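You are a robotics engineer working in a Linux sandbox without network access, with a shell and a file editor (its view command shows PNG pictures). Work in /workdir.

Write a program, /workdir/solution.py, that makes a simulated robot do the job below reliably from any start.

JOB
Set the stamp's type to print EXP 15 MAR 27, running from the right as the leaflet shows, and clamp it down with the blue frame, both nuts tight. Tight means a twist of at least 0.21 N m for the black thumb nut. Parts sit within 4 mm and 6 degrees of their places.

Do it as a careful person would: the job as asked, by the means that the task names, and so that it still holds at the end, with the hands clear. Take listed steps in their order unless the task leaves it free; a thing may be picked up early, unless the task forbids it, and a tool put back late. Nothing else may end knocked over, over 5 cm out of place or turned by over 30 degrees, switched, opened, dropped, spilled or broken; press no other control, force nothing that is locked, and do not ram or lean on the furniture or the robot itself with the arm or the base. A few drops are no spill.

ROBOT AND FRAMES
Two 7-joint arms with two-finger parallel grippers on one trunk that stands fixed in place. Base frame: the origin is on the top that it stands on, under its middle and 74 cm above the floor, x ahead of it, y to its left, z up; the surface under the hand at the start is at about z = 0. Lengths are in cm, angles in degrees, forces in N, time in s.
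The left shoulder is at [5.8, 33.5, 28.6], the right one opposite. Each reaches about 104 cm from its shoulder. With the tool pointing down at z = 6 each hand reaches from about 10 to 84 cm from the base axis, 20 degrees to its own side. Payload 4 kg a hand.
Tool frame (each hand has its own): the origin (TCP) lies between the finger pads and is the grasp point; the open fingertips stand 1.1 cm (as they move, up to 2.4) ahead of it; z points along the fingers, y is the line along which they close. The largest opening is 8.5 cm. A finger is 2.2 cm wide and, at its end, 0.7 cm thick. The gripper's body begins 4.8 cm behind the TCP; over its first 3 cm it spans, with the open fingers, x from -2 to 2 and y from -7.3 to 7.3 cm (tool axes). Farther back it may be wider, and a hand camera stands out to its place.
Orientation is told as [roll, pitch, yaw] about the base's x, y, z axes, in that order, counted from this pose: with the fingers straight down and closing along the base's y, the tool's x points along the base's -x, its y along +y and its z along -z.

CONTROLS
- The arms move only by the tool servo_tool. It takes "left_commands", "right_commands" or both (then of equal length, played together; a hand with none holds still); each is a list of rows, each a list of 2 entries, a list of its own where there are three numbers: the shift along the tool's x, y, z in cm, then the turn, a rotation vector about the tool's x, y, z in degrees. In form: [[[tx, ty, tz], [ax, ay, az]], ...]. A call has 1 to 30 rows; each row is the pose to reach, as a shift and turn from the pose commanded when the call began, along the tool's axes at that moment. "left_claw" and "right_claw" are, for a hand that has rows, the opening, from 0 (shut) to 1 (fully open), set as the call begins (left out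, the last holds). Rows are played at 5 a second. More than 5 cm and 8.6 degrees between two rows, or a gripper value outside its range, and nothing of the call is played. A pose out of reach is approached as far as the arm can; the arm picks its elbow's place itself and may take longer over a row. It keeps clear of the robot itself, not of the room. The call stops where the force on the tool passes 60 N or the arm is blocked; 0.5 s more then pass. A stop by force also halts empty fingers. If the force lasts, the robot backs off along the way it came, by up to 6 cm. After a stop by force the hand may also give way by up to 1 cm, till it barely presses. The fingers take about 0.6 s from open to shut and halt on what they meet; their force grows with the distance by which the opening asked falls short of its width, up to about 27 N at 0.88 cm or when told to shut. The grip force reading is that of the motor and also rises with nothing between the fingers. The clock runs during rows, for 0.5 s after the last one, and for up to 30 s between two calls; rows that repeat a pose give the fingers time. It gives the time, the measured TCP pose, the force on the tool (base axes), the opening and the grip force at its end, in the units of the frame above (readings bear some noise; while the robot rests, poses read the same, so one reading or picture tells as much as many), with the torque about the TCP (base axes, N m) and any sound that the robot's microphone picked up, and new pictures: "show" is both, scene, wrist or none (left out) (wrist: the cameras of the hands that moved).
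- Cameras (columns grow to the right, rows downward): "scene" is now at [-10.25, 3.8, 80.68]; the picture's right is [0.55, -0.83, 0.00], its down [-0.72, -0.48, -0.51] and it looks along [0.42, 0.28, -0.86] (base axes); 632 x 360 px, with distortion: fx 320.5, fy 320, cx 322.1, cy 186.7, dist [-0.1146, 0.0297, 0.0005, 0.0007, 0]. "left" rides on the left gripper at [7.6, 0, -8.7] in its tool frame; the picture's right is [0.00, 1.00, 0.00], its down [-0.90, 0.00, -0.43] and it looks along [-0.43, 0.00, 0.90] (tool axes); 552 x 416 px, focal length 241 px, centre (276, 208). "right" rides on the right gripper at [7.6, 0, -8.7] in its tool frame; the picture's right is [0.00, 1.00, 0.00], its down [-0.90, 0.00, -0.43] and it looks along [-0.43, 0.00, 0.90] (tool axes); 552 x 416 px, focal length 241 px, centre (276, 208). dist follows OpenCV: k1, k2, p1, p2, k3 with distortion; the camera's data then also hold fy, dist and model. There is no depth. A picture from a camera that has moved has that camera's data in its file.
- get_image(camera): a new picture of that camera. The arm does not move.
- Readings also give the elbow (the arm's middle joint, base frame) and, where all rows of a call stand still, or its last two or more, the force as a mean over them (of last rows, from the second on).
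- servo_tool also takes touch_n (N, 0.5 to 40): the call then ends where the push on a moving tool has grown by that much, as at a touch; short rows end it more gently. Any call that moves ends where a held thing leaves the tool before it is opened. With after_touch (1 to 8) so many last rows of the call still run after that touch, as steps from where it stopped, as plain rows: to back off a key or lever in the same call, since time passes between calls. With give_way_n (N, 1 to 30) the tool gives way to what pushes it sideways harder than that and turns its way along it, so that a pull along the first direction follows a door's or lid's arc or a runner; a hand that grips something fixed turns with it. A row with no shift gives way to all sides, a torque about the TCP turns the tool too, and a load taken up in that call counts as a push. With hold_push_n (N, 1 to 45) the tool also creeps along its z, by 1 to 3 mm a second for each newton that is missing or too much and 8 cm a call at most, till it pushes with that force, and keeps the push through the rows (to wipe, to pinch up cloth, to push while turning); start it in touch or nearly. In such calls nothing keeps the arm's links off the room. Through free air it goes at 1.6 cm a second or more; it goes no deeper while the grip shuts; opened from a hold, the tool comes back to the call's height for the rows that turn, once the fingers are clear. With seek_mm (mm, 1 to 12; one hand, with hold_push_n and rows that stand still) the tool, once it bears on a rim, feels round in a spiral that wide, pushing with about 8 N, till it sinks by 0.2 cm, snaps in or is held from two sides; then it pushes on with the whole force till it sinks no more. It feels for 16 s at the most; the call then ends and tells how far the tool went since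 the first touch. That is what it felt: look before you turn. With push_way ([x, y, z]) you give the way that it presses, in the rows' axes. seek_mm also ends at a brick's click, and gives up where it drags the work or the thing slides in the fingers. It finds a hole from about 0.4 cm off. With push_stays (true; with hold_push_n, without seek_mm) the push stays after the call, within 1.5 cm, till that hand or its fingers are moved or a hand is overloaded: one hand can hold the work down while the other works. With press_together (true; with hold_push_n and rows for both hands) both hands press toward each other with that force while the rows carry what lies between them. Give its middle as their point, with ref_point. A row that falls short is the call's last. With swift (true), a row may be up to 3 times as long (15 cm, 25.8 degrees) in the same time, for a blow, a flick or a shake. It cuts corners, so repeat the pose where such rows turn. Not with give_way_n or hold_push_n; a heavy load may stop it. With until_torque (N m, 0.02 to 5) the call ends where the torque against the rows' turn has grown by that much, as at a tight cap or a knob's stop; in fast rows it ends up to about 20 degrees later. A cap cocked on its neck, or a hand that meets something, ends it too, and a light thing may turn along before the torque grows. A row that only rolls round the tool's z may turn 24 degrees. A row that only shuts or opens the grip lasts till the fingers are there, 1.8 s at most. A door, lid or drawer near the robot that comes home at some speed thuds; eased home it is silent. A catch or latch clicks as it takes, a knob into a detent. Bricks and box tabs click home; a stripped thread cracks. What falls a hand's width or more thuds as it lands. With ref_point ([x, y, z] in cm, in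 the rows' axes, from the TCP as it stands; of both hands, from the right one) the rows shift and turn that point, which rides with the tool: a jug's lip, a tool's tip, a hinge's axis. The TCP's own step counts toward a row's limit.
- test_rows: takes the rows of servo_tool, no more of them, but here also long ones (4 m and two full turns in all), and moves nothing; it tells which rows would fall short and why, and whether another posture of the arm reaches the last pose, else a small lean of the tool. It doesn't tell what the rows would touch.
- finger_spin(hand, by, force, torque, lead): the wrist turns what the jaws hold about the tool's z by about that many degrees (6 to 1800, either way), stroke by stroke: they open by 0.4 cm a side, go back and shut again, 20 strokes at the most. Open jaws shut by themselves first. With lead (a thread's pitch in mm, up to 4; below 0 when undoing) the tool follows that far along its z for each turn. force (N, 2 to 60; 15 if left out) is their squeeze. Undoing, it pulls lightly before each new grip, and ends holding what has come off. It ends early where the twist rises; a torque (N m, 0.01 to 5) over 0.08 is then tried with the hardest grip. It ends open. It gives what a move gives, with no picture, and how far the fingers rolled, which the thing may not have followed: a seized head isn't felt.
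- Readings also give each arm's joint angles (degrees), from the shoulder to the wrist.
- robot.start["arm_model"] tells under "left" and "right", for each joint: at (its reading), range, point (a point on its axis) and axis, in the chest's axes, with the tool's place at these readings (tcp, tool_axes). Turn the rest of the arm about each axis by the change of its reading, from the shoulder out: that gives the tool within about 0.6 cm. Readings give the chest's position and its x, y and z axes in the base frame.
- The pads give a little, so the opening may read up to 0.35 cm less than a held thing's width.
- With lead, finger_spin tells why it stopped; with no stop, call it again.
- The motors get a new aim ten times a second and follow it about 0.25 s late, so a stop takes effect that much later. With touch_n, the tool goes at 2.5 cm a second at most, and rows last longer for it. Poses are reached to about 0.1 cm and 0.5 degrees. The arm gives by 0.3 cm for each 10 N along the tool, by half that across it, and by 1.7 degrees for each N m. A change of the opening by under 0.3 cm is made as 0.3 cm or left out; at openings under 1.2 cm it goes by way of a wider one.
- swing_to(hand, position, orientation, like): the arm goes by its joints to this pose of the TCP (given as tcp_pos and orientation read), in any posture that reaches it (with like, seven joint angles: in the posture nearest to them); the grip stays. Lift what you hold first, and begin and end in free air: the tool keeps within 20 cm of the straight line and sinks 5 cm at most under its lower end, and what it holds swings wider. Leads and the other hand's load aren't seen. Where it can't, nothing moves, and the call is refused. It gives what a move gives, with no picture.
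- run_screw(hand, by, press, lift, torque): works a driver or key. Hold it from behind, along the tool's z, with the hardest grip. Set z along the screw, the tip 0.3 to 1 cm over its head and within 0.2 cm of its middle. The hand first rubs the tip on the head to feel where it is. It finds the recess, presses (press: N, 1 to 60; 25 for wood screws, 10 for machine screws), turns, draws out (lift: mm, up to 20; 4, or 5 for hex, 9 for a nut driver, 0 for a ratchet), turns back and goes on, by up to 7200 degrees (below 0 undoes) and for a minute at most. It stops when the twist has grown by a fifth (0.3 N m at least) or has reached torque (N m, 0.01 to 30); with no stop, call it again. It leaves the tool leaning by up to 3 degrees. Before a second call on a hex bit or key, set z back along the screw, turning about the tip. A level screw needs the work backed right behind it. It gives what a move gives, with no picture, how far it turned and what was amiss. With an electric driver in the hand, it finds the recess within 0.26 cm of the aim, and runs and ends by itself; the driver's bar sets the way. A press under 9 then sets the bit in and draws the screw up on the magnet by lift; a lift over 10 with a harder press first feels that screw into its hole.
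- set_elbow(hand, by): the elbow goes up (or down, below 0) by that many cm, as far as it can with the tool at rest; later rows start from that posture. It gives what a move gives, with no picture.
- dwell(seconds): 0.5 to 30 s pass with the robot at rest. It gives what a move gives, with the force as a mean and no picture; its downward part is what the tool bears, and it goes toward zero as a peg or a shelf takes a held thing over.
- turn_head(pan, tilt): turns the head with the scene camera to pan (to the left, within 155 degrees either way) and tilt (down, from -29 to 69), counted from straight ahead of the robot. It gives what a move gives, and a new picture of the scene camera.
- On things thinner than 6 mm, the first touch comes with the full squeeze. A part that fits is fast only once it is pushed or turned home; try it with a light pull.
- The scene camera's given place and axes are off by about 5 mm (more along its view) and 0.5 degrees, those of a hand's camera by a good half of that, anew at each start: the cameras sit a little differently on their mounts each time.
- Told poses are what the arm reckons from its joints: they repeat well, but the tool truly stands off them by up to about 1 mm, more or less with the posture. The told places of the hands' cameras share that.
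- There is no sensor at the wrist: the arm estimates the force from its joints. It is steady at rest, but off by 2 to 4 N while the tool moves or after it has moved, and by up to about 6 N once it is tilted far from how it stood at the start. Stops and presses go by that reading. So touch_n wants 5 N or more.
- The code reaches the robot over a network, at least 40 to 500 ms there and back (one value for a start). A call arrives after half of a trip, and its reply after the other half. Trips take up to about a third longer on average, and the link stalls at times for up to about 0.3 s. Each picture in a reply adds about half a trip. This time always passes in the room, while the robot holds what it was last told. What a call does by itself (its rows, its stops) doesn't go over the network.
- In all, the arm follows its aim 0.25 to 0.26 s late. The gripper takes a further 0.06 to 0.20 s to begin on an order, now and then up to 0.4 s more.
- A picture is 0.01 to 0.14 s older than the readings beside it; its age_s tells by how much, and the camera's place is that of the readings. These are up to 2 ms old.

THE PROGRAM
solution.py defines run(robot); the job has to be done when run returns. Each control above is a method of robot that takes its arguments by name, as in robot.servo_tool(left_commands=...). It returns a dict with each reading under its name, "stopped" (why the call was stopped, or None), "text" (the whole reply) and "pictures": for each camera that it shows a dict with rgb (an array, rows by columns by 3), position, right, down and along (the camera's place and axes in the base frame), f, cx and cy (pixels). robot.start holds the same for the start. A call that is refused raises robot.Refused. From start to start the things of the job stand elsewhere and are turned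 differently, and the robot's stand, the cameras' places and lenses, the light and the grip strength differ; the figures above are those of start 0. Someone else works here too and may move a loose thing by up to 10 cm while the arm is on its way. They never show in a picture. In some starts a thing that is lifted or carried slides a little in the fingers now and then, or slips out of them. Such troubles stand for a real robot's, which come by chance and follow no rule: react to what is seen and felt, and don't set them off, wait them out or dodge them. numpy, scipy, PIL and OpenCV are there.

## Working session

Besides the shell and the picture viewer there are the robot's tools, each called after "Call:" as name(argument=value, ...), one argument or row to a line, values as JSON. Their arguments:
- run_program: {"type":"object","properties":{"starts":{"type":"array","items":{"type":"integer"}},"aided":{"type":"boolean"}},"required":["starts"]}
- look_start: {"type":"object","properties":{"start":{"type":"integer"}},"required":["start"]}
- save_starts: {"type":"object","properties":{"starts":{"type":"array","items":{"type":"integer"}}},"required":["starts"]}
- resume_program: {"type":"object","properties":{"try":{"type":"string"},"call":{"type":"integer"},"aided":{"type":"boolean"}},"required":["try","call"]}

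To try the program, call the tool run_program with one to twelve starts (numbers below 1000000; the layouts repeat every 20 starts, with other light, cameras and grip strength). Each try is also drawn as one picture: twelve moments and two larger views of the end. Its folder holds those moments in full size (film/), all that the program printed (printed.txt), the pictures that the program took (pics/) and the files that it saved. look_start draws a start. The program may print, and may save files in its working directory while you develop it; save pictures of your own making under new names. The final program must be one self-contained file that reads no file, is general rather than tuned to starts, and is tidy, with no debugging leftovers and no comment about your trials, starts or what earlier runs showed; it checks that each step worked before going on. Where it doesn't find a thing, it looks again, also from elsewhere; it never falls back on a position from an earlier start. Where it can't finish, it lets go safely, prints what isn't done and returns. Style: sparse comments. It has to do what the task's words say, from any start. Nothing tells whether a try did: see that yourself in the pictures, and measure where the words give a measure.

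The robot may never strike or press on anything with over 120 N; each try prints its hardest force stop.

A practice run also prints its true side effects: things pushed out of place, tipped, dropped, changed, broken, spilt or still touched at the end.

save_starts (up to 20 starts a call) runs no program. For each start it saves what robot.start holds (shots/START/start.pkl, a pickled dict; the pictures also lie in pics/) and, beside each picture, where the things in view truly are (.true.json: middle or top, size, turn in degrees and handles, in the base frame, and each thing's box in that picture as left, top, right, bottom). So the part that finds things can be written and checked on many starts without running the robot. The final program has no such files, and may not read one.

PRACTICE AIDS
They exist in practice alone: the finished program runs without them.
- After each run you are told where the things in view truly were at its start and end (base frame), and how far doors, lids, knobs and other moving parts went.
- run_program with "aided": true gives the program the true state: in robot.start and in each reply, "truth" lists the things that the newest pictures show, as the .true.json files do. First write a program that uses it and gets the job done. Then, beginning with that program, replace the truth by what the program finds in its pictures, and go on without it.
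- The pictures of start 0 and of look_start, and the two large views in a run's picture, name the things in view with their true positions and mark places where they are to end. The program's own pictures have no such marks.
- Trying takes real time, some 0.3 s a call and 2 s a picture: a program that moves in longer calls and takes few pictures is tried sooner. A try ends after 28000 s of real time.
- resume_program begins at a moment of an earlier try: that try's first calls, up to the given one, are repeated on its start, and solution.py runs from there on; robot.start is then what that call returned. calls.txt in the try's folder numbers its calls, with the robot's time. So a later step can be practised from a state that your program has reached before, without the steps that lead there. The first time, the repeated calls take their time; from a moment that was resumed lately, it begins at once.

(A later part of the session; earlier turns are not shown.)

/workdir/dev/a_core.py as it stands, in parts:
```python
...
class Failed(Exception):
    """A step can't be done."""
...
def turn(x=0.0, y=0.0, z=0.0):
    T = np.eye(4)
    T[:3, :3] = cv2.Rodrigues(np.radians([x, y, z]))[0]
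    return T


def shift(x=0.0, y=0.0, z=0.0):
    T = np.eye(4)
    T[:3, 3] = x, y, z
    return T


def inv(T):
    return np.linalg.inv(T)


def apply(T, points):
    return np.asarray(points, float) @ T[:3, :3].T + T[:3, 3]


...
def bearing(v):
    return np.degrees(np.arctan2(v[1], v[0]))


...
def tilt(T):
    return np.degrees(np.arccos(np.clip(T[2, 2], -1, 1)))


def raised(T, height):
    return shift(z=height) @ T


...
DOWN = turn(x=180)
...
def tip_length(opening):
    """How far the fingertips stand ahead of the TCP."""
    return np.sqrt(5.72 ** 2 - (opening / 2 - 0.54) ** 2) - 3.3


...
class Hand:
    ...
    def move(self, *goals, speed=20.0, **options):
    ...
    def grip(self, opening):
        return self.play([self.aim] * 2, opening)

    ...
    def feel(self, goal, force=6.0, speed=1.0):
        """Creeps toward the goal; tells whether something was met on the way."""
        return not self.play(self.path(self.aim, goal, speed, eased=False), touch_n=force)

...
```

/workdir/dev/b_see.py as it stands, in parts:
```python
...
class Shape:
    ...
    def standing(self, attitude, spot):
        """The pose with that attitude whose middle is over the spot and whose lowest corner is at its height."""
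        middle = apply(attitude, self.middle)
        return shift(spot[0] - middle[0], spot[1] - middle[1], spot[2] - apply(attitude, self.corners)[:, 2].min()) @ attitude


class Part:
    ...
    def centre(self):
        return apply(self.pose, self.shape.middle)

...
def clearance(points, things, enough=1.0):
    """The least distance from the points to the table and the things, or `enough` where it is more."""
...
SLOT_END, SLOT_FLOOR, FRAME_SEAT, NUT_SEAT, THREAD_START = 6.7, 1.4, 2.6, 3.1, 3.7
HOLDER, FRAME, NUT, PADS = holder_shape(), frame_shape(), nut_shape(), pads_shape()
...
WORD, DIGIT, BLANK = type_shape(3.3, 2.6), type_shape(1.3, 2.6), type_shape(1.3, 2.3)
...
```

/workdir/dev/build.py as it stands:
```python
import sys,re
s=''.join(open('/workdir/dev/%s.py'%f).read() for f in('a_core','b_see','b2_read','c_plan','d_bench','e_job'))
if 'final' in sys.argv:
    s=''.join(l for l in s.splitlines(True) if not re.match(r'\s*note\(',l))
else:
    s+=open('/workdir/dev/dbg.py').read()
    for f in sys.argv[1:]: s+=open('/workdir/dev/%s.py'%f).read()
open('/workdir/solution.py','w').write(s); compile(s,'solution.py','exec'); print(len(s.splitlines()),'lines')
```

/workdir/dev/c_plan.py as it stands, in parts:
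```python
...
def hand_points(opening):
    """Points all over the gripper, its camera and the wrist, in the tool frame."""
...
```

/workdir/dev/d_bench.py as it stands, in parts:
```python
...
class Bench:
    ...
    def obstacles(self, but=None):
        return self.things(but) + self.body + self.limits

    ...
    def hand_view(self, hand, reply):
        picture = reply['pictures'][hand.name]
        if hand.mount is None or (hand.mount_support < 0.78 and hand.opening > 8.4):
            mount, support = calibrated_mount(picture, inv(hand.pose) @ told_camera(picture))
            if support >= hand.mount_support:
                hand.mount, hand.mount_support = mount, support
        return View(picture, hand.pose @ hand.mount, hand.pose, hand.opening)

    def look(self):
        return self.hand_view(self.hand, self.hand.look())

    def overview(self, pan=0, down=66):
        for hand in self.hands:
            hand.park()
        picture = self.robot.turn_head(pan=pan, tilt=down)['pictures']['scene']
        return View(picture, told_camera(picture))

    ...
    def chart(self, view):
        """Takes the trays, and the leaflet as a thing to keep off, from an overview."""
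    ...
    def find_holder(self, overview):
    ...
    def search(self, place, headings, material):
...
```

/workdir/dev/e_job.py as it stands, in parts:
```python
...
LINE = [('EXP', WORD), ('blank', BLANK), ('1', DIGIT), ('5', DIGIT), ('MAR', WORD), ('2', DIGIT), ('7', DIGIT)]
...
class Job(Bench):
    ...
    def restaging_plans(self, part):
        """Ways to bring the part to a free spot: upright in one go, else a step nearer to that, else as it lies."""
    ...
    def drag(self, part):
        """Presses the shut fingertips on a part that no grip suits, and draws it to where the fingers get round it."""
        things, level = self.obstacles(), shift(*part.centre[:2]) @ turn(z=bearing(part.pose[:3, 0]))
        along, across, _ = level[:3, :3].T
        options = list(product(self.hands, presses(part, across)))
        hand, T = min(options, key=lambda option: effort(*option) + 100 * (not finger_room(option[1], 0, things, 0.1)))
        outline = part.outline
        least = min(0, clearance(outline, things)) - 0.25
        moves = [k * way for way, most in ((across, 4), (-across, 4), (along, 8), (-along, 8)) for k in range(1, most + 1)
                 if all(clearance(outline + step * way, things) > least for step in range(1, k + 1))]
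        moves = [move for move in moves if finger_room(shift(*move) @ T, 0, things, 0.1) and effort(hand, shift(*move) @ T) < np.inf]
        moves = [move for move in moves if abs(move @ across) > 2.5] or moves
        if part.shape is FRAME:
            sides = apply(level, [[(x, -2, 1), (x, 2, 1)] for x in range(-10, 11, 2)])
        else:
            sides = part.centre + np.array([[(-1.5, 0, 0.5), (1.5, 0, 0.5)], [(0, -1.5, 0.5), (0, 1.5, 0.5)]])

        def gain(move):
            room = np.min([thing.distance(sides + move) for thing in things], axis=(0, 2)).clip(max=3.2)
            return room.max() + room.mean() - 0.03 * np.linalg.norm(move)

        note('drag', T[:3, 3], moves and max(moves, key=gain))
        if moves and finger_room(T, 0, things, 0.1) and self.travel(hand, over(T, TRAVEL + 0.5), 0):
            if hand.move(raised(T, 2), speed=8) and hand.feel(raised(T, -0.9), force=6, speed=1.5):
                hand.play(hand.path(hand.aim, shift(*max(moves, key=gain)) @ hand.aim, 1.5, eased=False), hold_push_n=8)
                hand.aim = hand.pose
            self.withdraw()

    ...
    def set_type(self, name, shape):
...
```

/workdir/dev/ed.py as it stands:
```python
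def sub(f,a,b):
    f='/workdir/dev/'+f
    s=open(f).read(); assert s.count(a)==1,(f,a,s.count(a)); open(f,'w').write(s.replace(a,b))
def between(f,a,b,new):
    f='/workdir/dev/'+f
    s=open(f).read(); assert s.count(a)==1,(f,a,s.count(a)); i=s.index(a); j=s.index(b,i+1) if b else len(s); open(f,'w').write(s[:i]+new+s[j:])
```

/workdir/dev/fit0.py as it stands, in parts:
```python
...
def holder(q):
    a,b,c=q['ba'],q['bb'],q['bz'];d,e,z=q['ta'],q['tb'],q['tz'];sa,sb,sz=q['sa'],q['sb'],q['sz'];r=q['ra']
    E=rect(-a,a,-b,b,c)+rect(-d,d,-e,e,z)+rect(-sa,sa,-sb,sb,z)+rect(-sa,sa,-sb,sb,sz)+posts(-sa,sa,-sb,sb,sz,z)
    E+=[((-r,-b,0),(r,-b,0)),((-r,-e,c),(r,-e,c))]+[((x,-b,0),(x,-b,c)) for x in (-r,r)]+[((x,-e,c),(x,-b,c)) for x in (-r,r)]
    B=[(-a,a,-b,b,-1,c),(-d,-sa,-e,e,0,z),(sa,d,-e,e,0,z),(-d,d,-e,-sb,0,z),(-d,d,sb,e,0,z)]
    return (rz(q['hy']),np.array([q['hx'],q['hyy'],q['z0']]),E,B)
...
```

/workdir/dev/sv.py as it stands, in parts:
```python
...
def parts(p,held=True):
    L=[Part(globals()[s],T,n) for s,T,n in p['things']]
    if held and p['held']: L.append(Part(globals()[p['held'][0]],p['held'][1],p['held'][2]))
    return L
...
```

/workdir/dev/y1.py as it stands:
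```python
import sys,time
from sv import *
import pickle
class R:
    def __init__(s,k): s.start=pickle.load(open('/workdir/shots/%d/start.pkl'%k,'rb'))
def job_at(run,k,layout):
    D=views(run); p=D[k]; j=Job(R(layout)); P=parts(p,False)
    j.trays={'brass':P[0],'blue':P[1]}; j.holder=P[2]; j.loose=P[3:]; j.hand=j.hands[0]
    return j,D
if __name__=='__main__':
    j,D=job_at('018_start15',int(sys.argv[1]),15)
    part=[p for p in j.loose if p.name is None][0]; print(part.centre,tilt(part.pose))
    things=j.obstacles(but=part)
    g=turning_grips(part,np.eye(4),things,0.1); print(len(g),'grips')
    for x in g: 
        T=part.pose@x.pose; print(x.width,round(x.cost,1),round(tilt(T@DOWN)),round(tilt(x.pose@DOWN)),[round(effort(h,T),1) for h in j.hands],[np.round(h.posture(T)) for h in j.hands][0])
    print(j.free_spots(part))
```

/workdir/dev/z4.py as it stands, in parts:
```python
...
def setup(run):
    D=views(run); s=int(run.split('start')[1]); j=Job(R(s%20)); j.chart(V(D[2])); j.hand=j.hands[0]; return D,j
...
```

View /tmp/v.png

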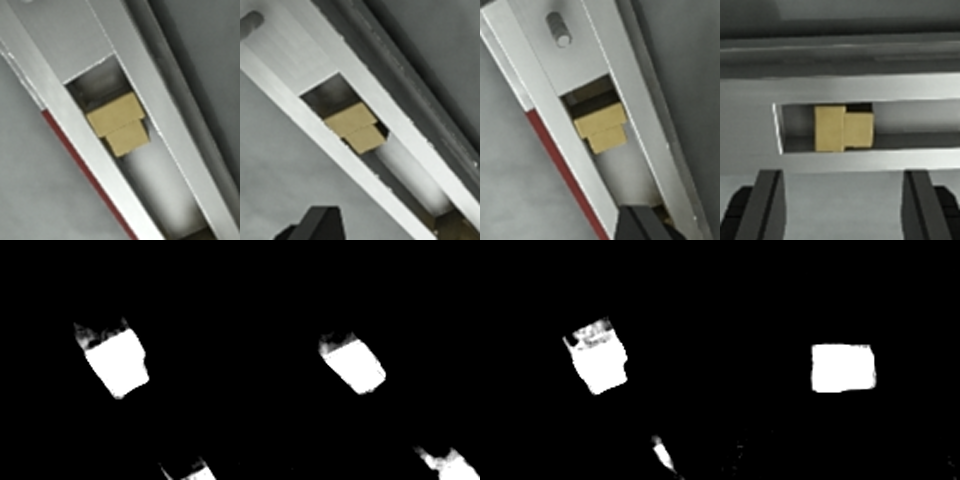

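```bash
cd /workdir/dev; cat > z28.py <<'E'
import glob,re,numpy as np
for f in sorted(glob.glob('/workdir/runs/0[123]*/log.txt')):
    run=f.split('/')[-2]; T={}; on=None; out=[]
    for l in open(f):
        m=re.match(r'  T (.*?) \[(.*?)\] (\S+) (\S+)',l)
        if m:
            c=np.array(m[2].split(','),float); T[m[1]]=(c,float(m[3]))
            if m[1].endswith(' type') and 'type holder' in T:
                h,y=T['type holder']; y=np.radians(y); d=c-h; x=d[0]*np.cos(y)+d[1]*np.sin(y); s=-d[0]*np.sin(y)+d[1]*np.cos(y)
                flat=abs(x)<6.7 and abs(s)<.6 and c[2]<2.35 and float(m[4])>70
                if flat and not on: on=m[1]; out.append('\n%s %s x%.1f z%.1f t%s:'%(run,on[:4],x,c[2],m[4]))
                elif on==m[1] and c[2]>4: on=None; out.append('OUT')
        elif on and run[:3]!='999':
            m=re.search(r'\* (plan .* lean (\d+).*width (\S+) (\S+) cost (\d+)|snatch|drag|gripped (\S+) \S+ \S+ (\S+))',l)
            if m: out.append('[l%s w%s/%s c%s]'%m.group(2,3,4,5) if m[2] else 'g%s,%s'%m.group(6,7) if m[6] else m[1])
    if out: print(' '.join(out)[:420],end='')
E
python z28.py; python sm.py 031 | sed -E 's/:insp[0-9.]+(x[0-9]+)?/:i/g; s/:mishap/:m/g; s/lean//g' | cut -c1-420
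```

```text
031_start453 blan x-5.0 z2.1 t90: snatch [l0 w4.40/5.80 c0] g0.00,-0.01 snatch [l0 w4.40/5.80 c0] g0.00,-0.01 drag [l7 w2.30/3.70 c5] g0.00,-0.51 drag [l0 w2.30/5.10 c10] g0.00,-0.10 [l0 w2.60/5.40 c10] g0.00,-0.10 snatch [l0 w2.20/5.00 c5] g0.00,-0.06 [l14 w2.20/5.00 c12] g0.00,-0.00 drag [l0 w2.20/5.00 c5] [l0 w2.20/5.00 c5] g0.00,-0.02 snatch [l19 w2.20/5.00 c11] g0.00,-0.05 snatch drag [l27 w2.20/5.00 c10] g0.00031_start440 real 1462 hold 0.67 conf 0.92 {'EXP': 3, 'MAR': 4, '7': 2} EXP:SLIP[32 41 6] EXP:m EXP:SLIP[24 10 7] EXP:m EXP:i EXP:3/3 EXP:i EXP:57/45 blank:12/12 1:9/9 5:21/21 5:SLIP[21 46 7] 5:m 5:21/21 5:SLIP[20 46 6] 5:m 5:21/21 MAR:SLIP[25 18 7] MAR:m MAR:i MAR:25/52 MAR:i MAR:60/18 MAR:i MAR:57/45 7:8/8 right nut:m left nut:i left nut:3/3
031_start441 real 1311 hold 0.57 conf 0.96 {'1': 3, 'MAR': 2, '2': 2, 'frame': 10} 1:SLIP[25 -2 7] 1:m 1:i 1:3/3 1:i 1:57/45 MAR:SLIP[28 3 7] MAR:m MAR:i MAR:57/45 2:SLIP[28 13 7] 2:m 2:i 2:30/60 2:m 2:30/60 7:#315BLOCK left nut:3/3
031_start444 real 1327 hold 0.57 conf 0.04 {'1': 3, '5': 3, 'frame': 3} EXP:SLIP[35 23 6] EXP:m EXP:SLIP[16 -11 7] EXP:m blank:m blank:SLIP[19 -7 7] blank:m 1:SLIP[24 4 7] 1:m 1:i 1:8/8 1:i 1:52/38 5:SLIP[21 6 7] 5:m 5:8/8 5:3/3 5:SLIP[16 -2 7] 5:m 5:i 5:38/52 7:SLIP[27 -3 7] 7:m T-right nut:short
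031_start445 real 1269 hold 0.67 conf 0.78 {'blank': 3, '2': 3, '7': 2, 'frame': 2} EXP:SLIP[32 21 7] EXP:m blank:SLIP[20 11 7] blank:m blank:i blank:i blank:38/52 blank:m blank:38/52 2:SLIP[27 1 7] 2:m 2:i 2:3/3 2:i 2:42/60 2:m 2:42/60 7:SLIP[27 15 7] 7:m 7:i 7:38/52 7:m 7:38/52
031_start446 real 1542 hold 0.67 conf 0.75 {'5': 3, 'MAR': 3, '7': 3} 5:6/6 5:SLIP[25 30 7] 5:m 5:i 5:i 5:38/52 5:m 5:38/52 MAR:SLIP[28 14 7] MAR:m MAR:i MAR:5/5 MAR:i MAR:57/45 7:SLIP[25 11 7] 7:m 7:i 7:30/60 7:short 7:SLIP[32 7 6] 7:m 7:i 7:30/60 7:short 7:SLIP[36 -0 3] 7:m 7:i 7:52/38 7:SLIP[35 -0 7] 7:m 7:i 7:8/8 7:i 7:52/38 7:short 7:SLIP[29 7 7] 7:m 7:6/6
031_start448 real 1029 hold 0.52 conf 0.71 {'1': 2, '5': 2} EXP:i 1:SLIP[25 -5 7] 1:m 1:i 1:30/60 1:m 1:i 1:SLIP[25 -4 6] 1:m 5:SLIP[24 -2 7] 5:m 5:i 5:46/30 7:SLIP[26 18 7] 7:m left nut:3/3
031_start450 real 1037 hold 0.65 conf 0.90 {'EXP': 2} EXP:i EXP:SLIP[30 15 7] EXP:m EXP:8/8 blank:SLIP[21 20 7] blank:m 7:SLIP[26 27 7] 7:m
031_start453  real 559 hold 0.71 conf 0.90 {} blank:15/15 blank:SLIP[24 22 7] blank:mx2 blank:i blank:m blank:i blank:m blank:i blank:i blank:8/8 blank:m blank:i blank:i blank:m blank:i blank:m blank:i blank:i blank:m blank:i blank:14/45 blank:m blank:i blank:mx2 blank:i blank:i blank:19/22 blank:m blank:i blank:27/15 blank:m
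031_start455 real 1517 hold 0.54 conf 0.06 {'blank': 2, '5': 7, '2': 4, 'right nut': 2} blank:8/8 blank:SLIP[21 3 7] blank:m 5:30/30 5:SLIP[22 -2 7] 5:m 5:i 5:30/3 5:m 5:i 5:28/3 5:m 5:i 5:i 5:3/3 5:short 5:3/3 5:i 5:57/45 5:short 5:55/22 5:i 5:45/45 5:i 5:52/38 2:SLIP[26 -2 7] 2:m 2:i 2:33/45 2:i 2:30/60 2:i 2:52/38 7:6/6 right nut:3/3
031_start457 real 1108 hold 0.57 conf 0.89 {'EXP': 3, '1': 3, 'left nut': 2} EXP:SLIP[27 9 7] EXP:m EXP:i EXP:3/3 EXP:i EXP:57/45 blank:SLIP[23 29 7] blank:m 1:SLIP[29 29 7] 1:m 1:i 1:i 1:52/38 5:6/6 7:3/3 T-right nut:short
031_start458 real 1291 hold 0.57 conf 0.95 {'1': 3, 'MAR': 4, '7': 3} 1:SLIP[24 -0 7] 1:m 1:i 1:8/8 1:i 1:38/52 MAR:SLIP[19 -10 7] MAR:m MAR:i MAR:i MAR:22/55 MAR:i MAR:57/45 7:SLIP[17 -11 8] 7:m 7:i 7:1/0 7:i 7:45/45 T-left nut:short
031_start459 real 1347 hold 0.57 conf 0.86 {'EXP': 3, '1': 2, '2': 2} EXP:SLIP[29 6 7] EXP:m EXP:i EXP:32/38 EXP:i EXP:52/38 EXP:6/6 1:SLIP[25 -2 7] 1:m 1:i 1:8/8 1:m 1:i 1:8/8 1:SLIP[18 -1 6] 1:m 1:i 1:42/60 1:m 1:42/60 1:SLIP[16 -6 8] 1:m 1:i 1:30/60 1:short 1:30/60 2:SLIP[28 13 7] 2:m 2:i 2:27/52 2:short 2:34/45 T-left nut:short
```

```bash
cd /workdir/dev; cat > z29.py <<'E'
from z4 import *
import lib
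lib.note=lambda *a:print('     ',*[np.round(x,1) if isinstance(x,np.ndarray) else x for x in a])
D,j=setup('031_start453'); P=parts(D[28],False); j.trays={'brass':P[0],'blue':P[1]}; j.holder=P[2]; j.fitted=P[3:4]; rest=[p for p in P[4:] if np.linalg.norm(p.centre-j.holder.centre)>9]
for x in map(float,sys.argv[1:]):
  for way in (0,180):
    part=Part(BLANK,j.holder.pose@BLANK.standing(turn(z=way)@turn(y=90),(x,0,SLOT_FLOOR))); j.loose=rest+[part]; t=time.time()
    p=next(j.restaging_plans(part),None)
    if p:
        T=part.pose@p.grip.pose; tip=apply(inv(j.holder.pose)@T,[0,0,tip_length(p.grip.width)])
        print(x,way,p.hand.name,'lean %.0f/%.0f'%(tilt(T@DOWN),tilt(p.goal@p.grip.pose@DOWN)),'goal tilt %.0f'%tilt(p.goal),'w',round(p.grip.width,1),round(p.opening,1),'cost %.1f'%p.grip.cost,tip.round(2),'clear %.2f'%clearance(apply(T,hand_points(round(p.opening,1))),j.obstacles(but=part)),'%.0fs'%(time.time()-t))
    else: print(x,way,None)
    if x<-4.5: j.loose=rest; j.travel=lambda *a:False; j.drag(part)
E
python z29.py -5.4 -5 -4 -3 -1
```

```text
-5.4 0 right lean 0/0 goal tilt 90 w 2.2 5.0 cost 10.0 [-5.95  0.    2.25] clear 0.20 4s
      drag [25.  21.2  5.1] [-0. -2.  0.]
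-5.4 180 right lean 0/0 goal tilt 90 w 2.3 5.1 cost 10.0 [-5.4  -0.    2.25] clear -0.02 4s
      drag [25.  21.2  5.1] [-0. -2. -0.]
-5.0 0 right lean 0/0 goal tilt 90 w 2.2 5.0 cost 10.0 [-5.55 -0.    2.25] clear 0.20 4s
      drag [25.  20.8  5.1] [-0. -1.  0.]
-5.0 180 left lean 7/7 goal tilt 90 w 2.3 5.1 cost 11.6 [-5.   -0.47  2.31] clear -0.10 4s
      drag [25.  20.8  5.1] [-0. -1. -0.]
-4.0 0 left lean 22/22 goal tilt 90 w 2.3 3.7 cost 12.8 [-4.   -0.39  2.43] clear 0.10 2s
-4.0 180 left lean 7/7 goal tilt 90 w 2.3 3.7 cost 8.1 [-4.    0.    2.05] clear 0.03 3s
-3.0 0 left lean 22/22 goal tilt 90 w 2.3 5.1 cost 12.8 [-3.   -0.39  2.43] clear 0.35 2s
-3.0 180 left lean 23/23 goal tilt 90 w 2.3 5.1 cost 12.8 [-3.   -0.39  2.43] clear 0.35 2s
-1.0 0 left lean 22/22 goal tilt 90 w 2.3 5.1 cost 12.8 [-1.   -0.39  2.43] clear 0.35 2s
-1.0 180 left lean 23/23 goal tilt 90 w 2.3 5.1 cost 12.8 [-1.   -0.39  2.43] clear 0.35 2s
```

```bash
cd /workdir/dev; python - <<'E'
from ed import *
sub('e_job.py',"""        things, level = self.obstacles(), shift(*part.centre[:2]) @ turn(z=bearing(part.pose[:3, 0]))
""","""        heading = bearing((part if part.shape is FRAME else self.holder).pose[:3, 0])
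        things, level = self.obstacles(), shift(*part.centre[:2]) @ turn(z=heading)
""")
sub('e_job.py',"""            sides = part.centre + np.array([[(-1.5, 0, 0.5), (1.5, 0, 0.5)], [(0, -1.5, 0.5), (0, 1.5, 0.5)]])
""","""            sides = part.centre + [0, 0, 0.5] + 2.8 * np.array([[-along, along], [-across, across]])
""")
sub('e_job.py',"hand.feel(raised(T, -0.9), force=6, speed=1.5)","hand.feel(raised(T, -1.4), force=6, speed=1.5)")
E
python z29.py -5.4 -5 | grep drag; python build.py; grep -n -A3 "T blank type \[25.0, 20.8, 2.1\] -90" ../runs/031_start453/log.txt | cut -c1-120 | head; grep -n -B4 "T blank type \[25.0, 20.8, 2.1\] -90" ../runs/031_start453/log.txt | cut -c1-120 | head -5;  grep -A2 "T blank type \[25.0, 21.3, 2.1\] -85" ../runs/031_start453/log.txt | cut -c1-100 | head -4; sed -n '68,80p' ../runs/031_start453/calls.txt | cut -c1-110
```

```text
      drag [25.  21.2  5.1] [-0. -3.  0.]
      drag [25.  21.2  5.1] [-0. -3.  0.]
      drag [25.  20.8  5.1] [-0. -3.  0.]
      drag [25.  20.8  5.1] [-0. -3.  0.]
1959 lines
117:  T blank type [25.0, 20.8, 2.1] -90.0 90
118-  * mishap
119-#64 109s servo r [24.74, 22.08, 9.21] [0.1, -0.1, -85.5] F[0.5, 0.9, -0.2] o4.39 J[71, 48, 0, 73, 0, 59, 23] E[17, -
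120-#66 112s servo r [24.33, 14.81, 15.05] [0.2, -10.0, -120.0] F[0.7, 1.5, 2.0] o8.53 J[72, 42, 8, 74, -6, 74, -4] E[15
113-#62 106s servo r [24.75, 22.1, 5.18] [0.1, -0.1, -85.5] F[0.9, 3.3, -0.2] o2.21 J[71, 52, 0, 75, 0, 54, 24] E[17, -2
114-  T blank type [24.8, 22.3, 3.7] -85.0 1
115-  * gripped 2.21 1.60 0.04 0.05
116-#63 107s servo r [24.75, 22.1, 5.18] [0.1, -0.1, -85.5] F[1.0, 3.2, -0.3] o4.39 J[71, 52, 0, 75, 0, 54, 24] E[17, -2
117:  T blank type [25.0, 20.8, 2.1] -90.0 90
  T blank type [25.0, 21.3, 2.1] -85.0 90
  * mishap
#226 318s servo r [24.92, 20.46, 9.19] [0.7, 0.0, -174.7] F[0.0, 0.3, -0.7] o5.44 J[80, 47, 17, 77, 
68 112.7 s test_rows
69 114.3 s servo_tool
70 115.1 s servo_tool
71 115.6 s test_rows
72 117.0 s servo_tool
73 117.7 s servo_tool
74 117.9 s test_rows
75 119.3 s servo_tool
76 120.0 s servo_tool
77 120.2 s test_rows
78 121.8 s servo_tool
79 122.5 s servo_tool
80 127.7 s test_rows
```

```bash
cd /workdir/dev; cat > f_resume.py <<'E'


def _survey(self):
    for hand in self.hands:
        if hand.aim[2, 3] < 9: hand.move(raised(hand.aim, 4))
        hand.grip(8.5); hand.grip(8.5); self.hand_view(hand, hand.look())
    view = self.overview(); self.chart(view); self.find_holder(view)
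    self.fitted.append(Part(WORD, self.holder.pose @ shift(5.05, 0, SLOT_FLOOR), 'EXP'))
    self.clue = apply(self.holder.pose, [-5, 0, 3])
def _line(self):
    self.set_type(*LINE[1]); raise Failed('test over')
Job.survey = _survey; Job.set_line = _line
E
python build.py f_resume
```

```text
1971 lines
```

Call:
resume_program(
  try="031_start453",
  call=64,
  aided=true,
)

```text
start 453: the program ran to its end; ended at 385 s after 209 calls; force stops 1, the hardest at 60 N; side effects: none; picture: runs/032_start453/film.png
truly, at the start (base frame, cm): type holder middle [25.0, 15.8, 2.4], turned -90.0 degrees; expiry type middle [34.5, 43.9, 2.0], turned -84.0 degrees; blank type middle [23.0, 42.7, 1.8], turned -84.0 degrees; one type middle [29.0, 40.9, 2.0], turned -84.0 degrees; march type middle [35.2, 37.5, 2.0], turned -84.0 degrees; two type middle [29.5, 36.1, 2.0], turned -84.0 degrees; seven type middle [28.0, 50.5, 2.0], turned -84.0 degrees; clamp frame middle [22.0, -6.1, 2.1], turned 12.0 degrees; black thumb nut middle [19.0, -13.6, 1.3], turned -168.0 degrees; black thumb nut middle [27.8, -11.7, 1.3], turned -168.0 degrees; date stamp leaflet middle [51.1, 7.8, 13.3], turned -86.0 degrees; april type middle [33.9, 50.3, 2.0], turned -84.0 degrees; four type middle [28.5, 45.7, 2.0], turned -84.0 degrees; type tray middle [28.8, 43.3, 0.6], turned -84.0 degrees; clamp tray middle [22.5, -8.6, 0.9], turned -78.0 degrees; eight type middle [23.5, 37.2, 2.0], turned -84.0 degrees
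truly, at the end (base frame, cm): type holder middle [25.1, 16.0, 2.4], turned -90.0 degrees; expiry type middle [25.1, 11.0, 2.8], turned -90.0 degrees; blank type middle [25.1, 13.3, 2.6], turned -90.0 degrees; one type middle [29.0, 40.9, 2.0], turned -84.0 degrees; five type middle [22.4, 48.2, 2.0], turned -84.0 degrees; march type middle [35.2, 37.5, 2.0], turned -84.0 degrees; two type middle [29.5, 36.1, 2.0], turned -84.0 degrees; seven type middle [28.0, 50.5, 2.0], turned -84.0 degrees; clamp frame middle [22.0, -6.1, 2.1], turned 12.0 degrees; black thumb nut middle [19.0, -13.6, 1.3], turned -168.0 degrees; black thumb nut middle [27.8, -11.7, 1.3], turned -168.0 degrees
Stopped at setting the type: test over. Not done: setting the type, laying the frame on, putting the right nut on, tightening the right nut, putting the left nut on, tightening the left nut, checking the stamp, tidying the spare type.
```

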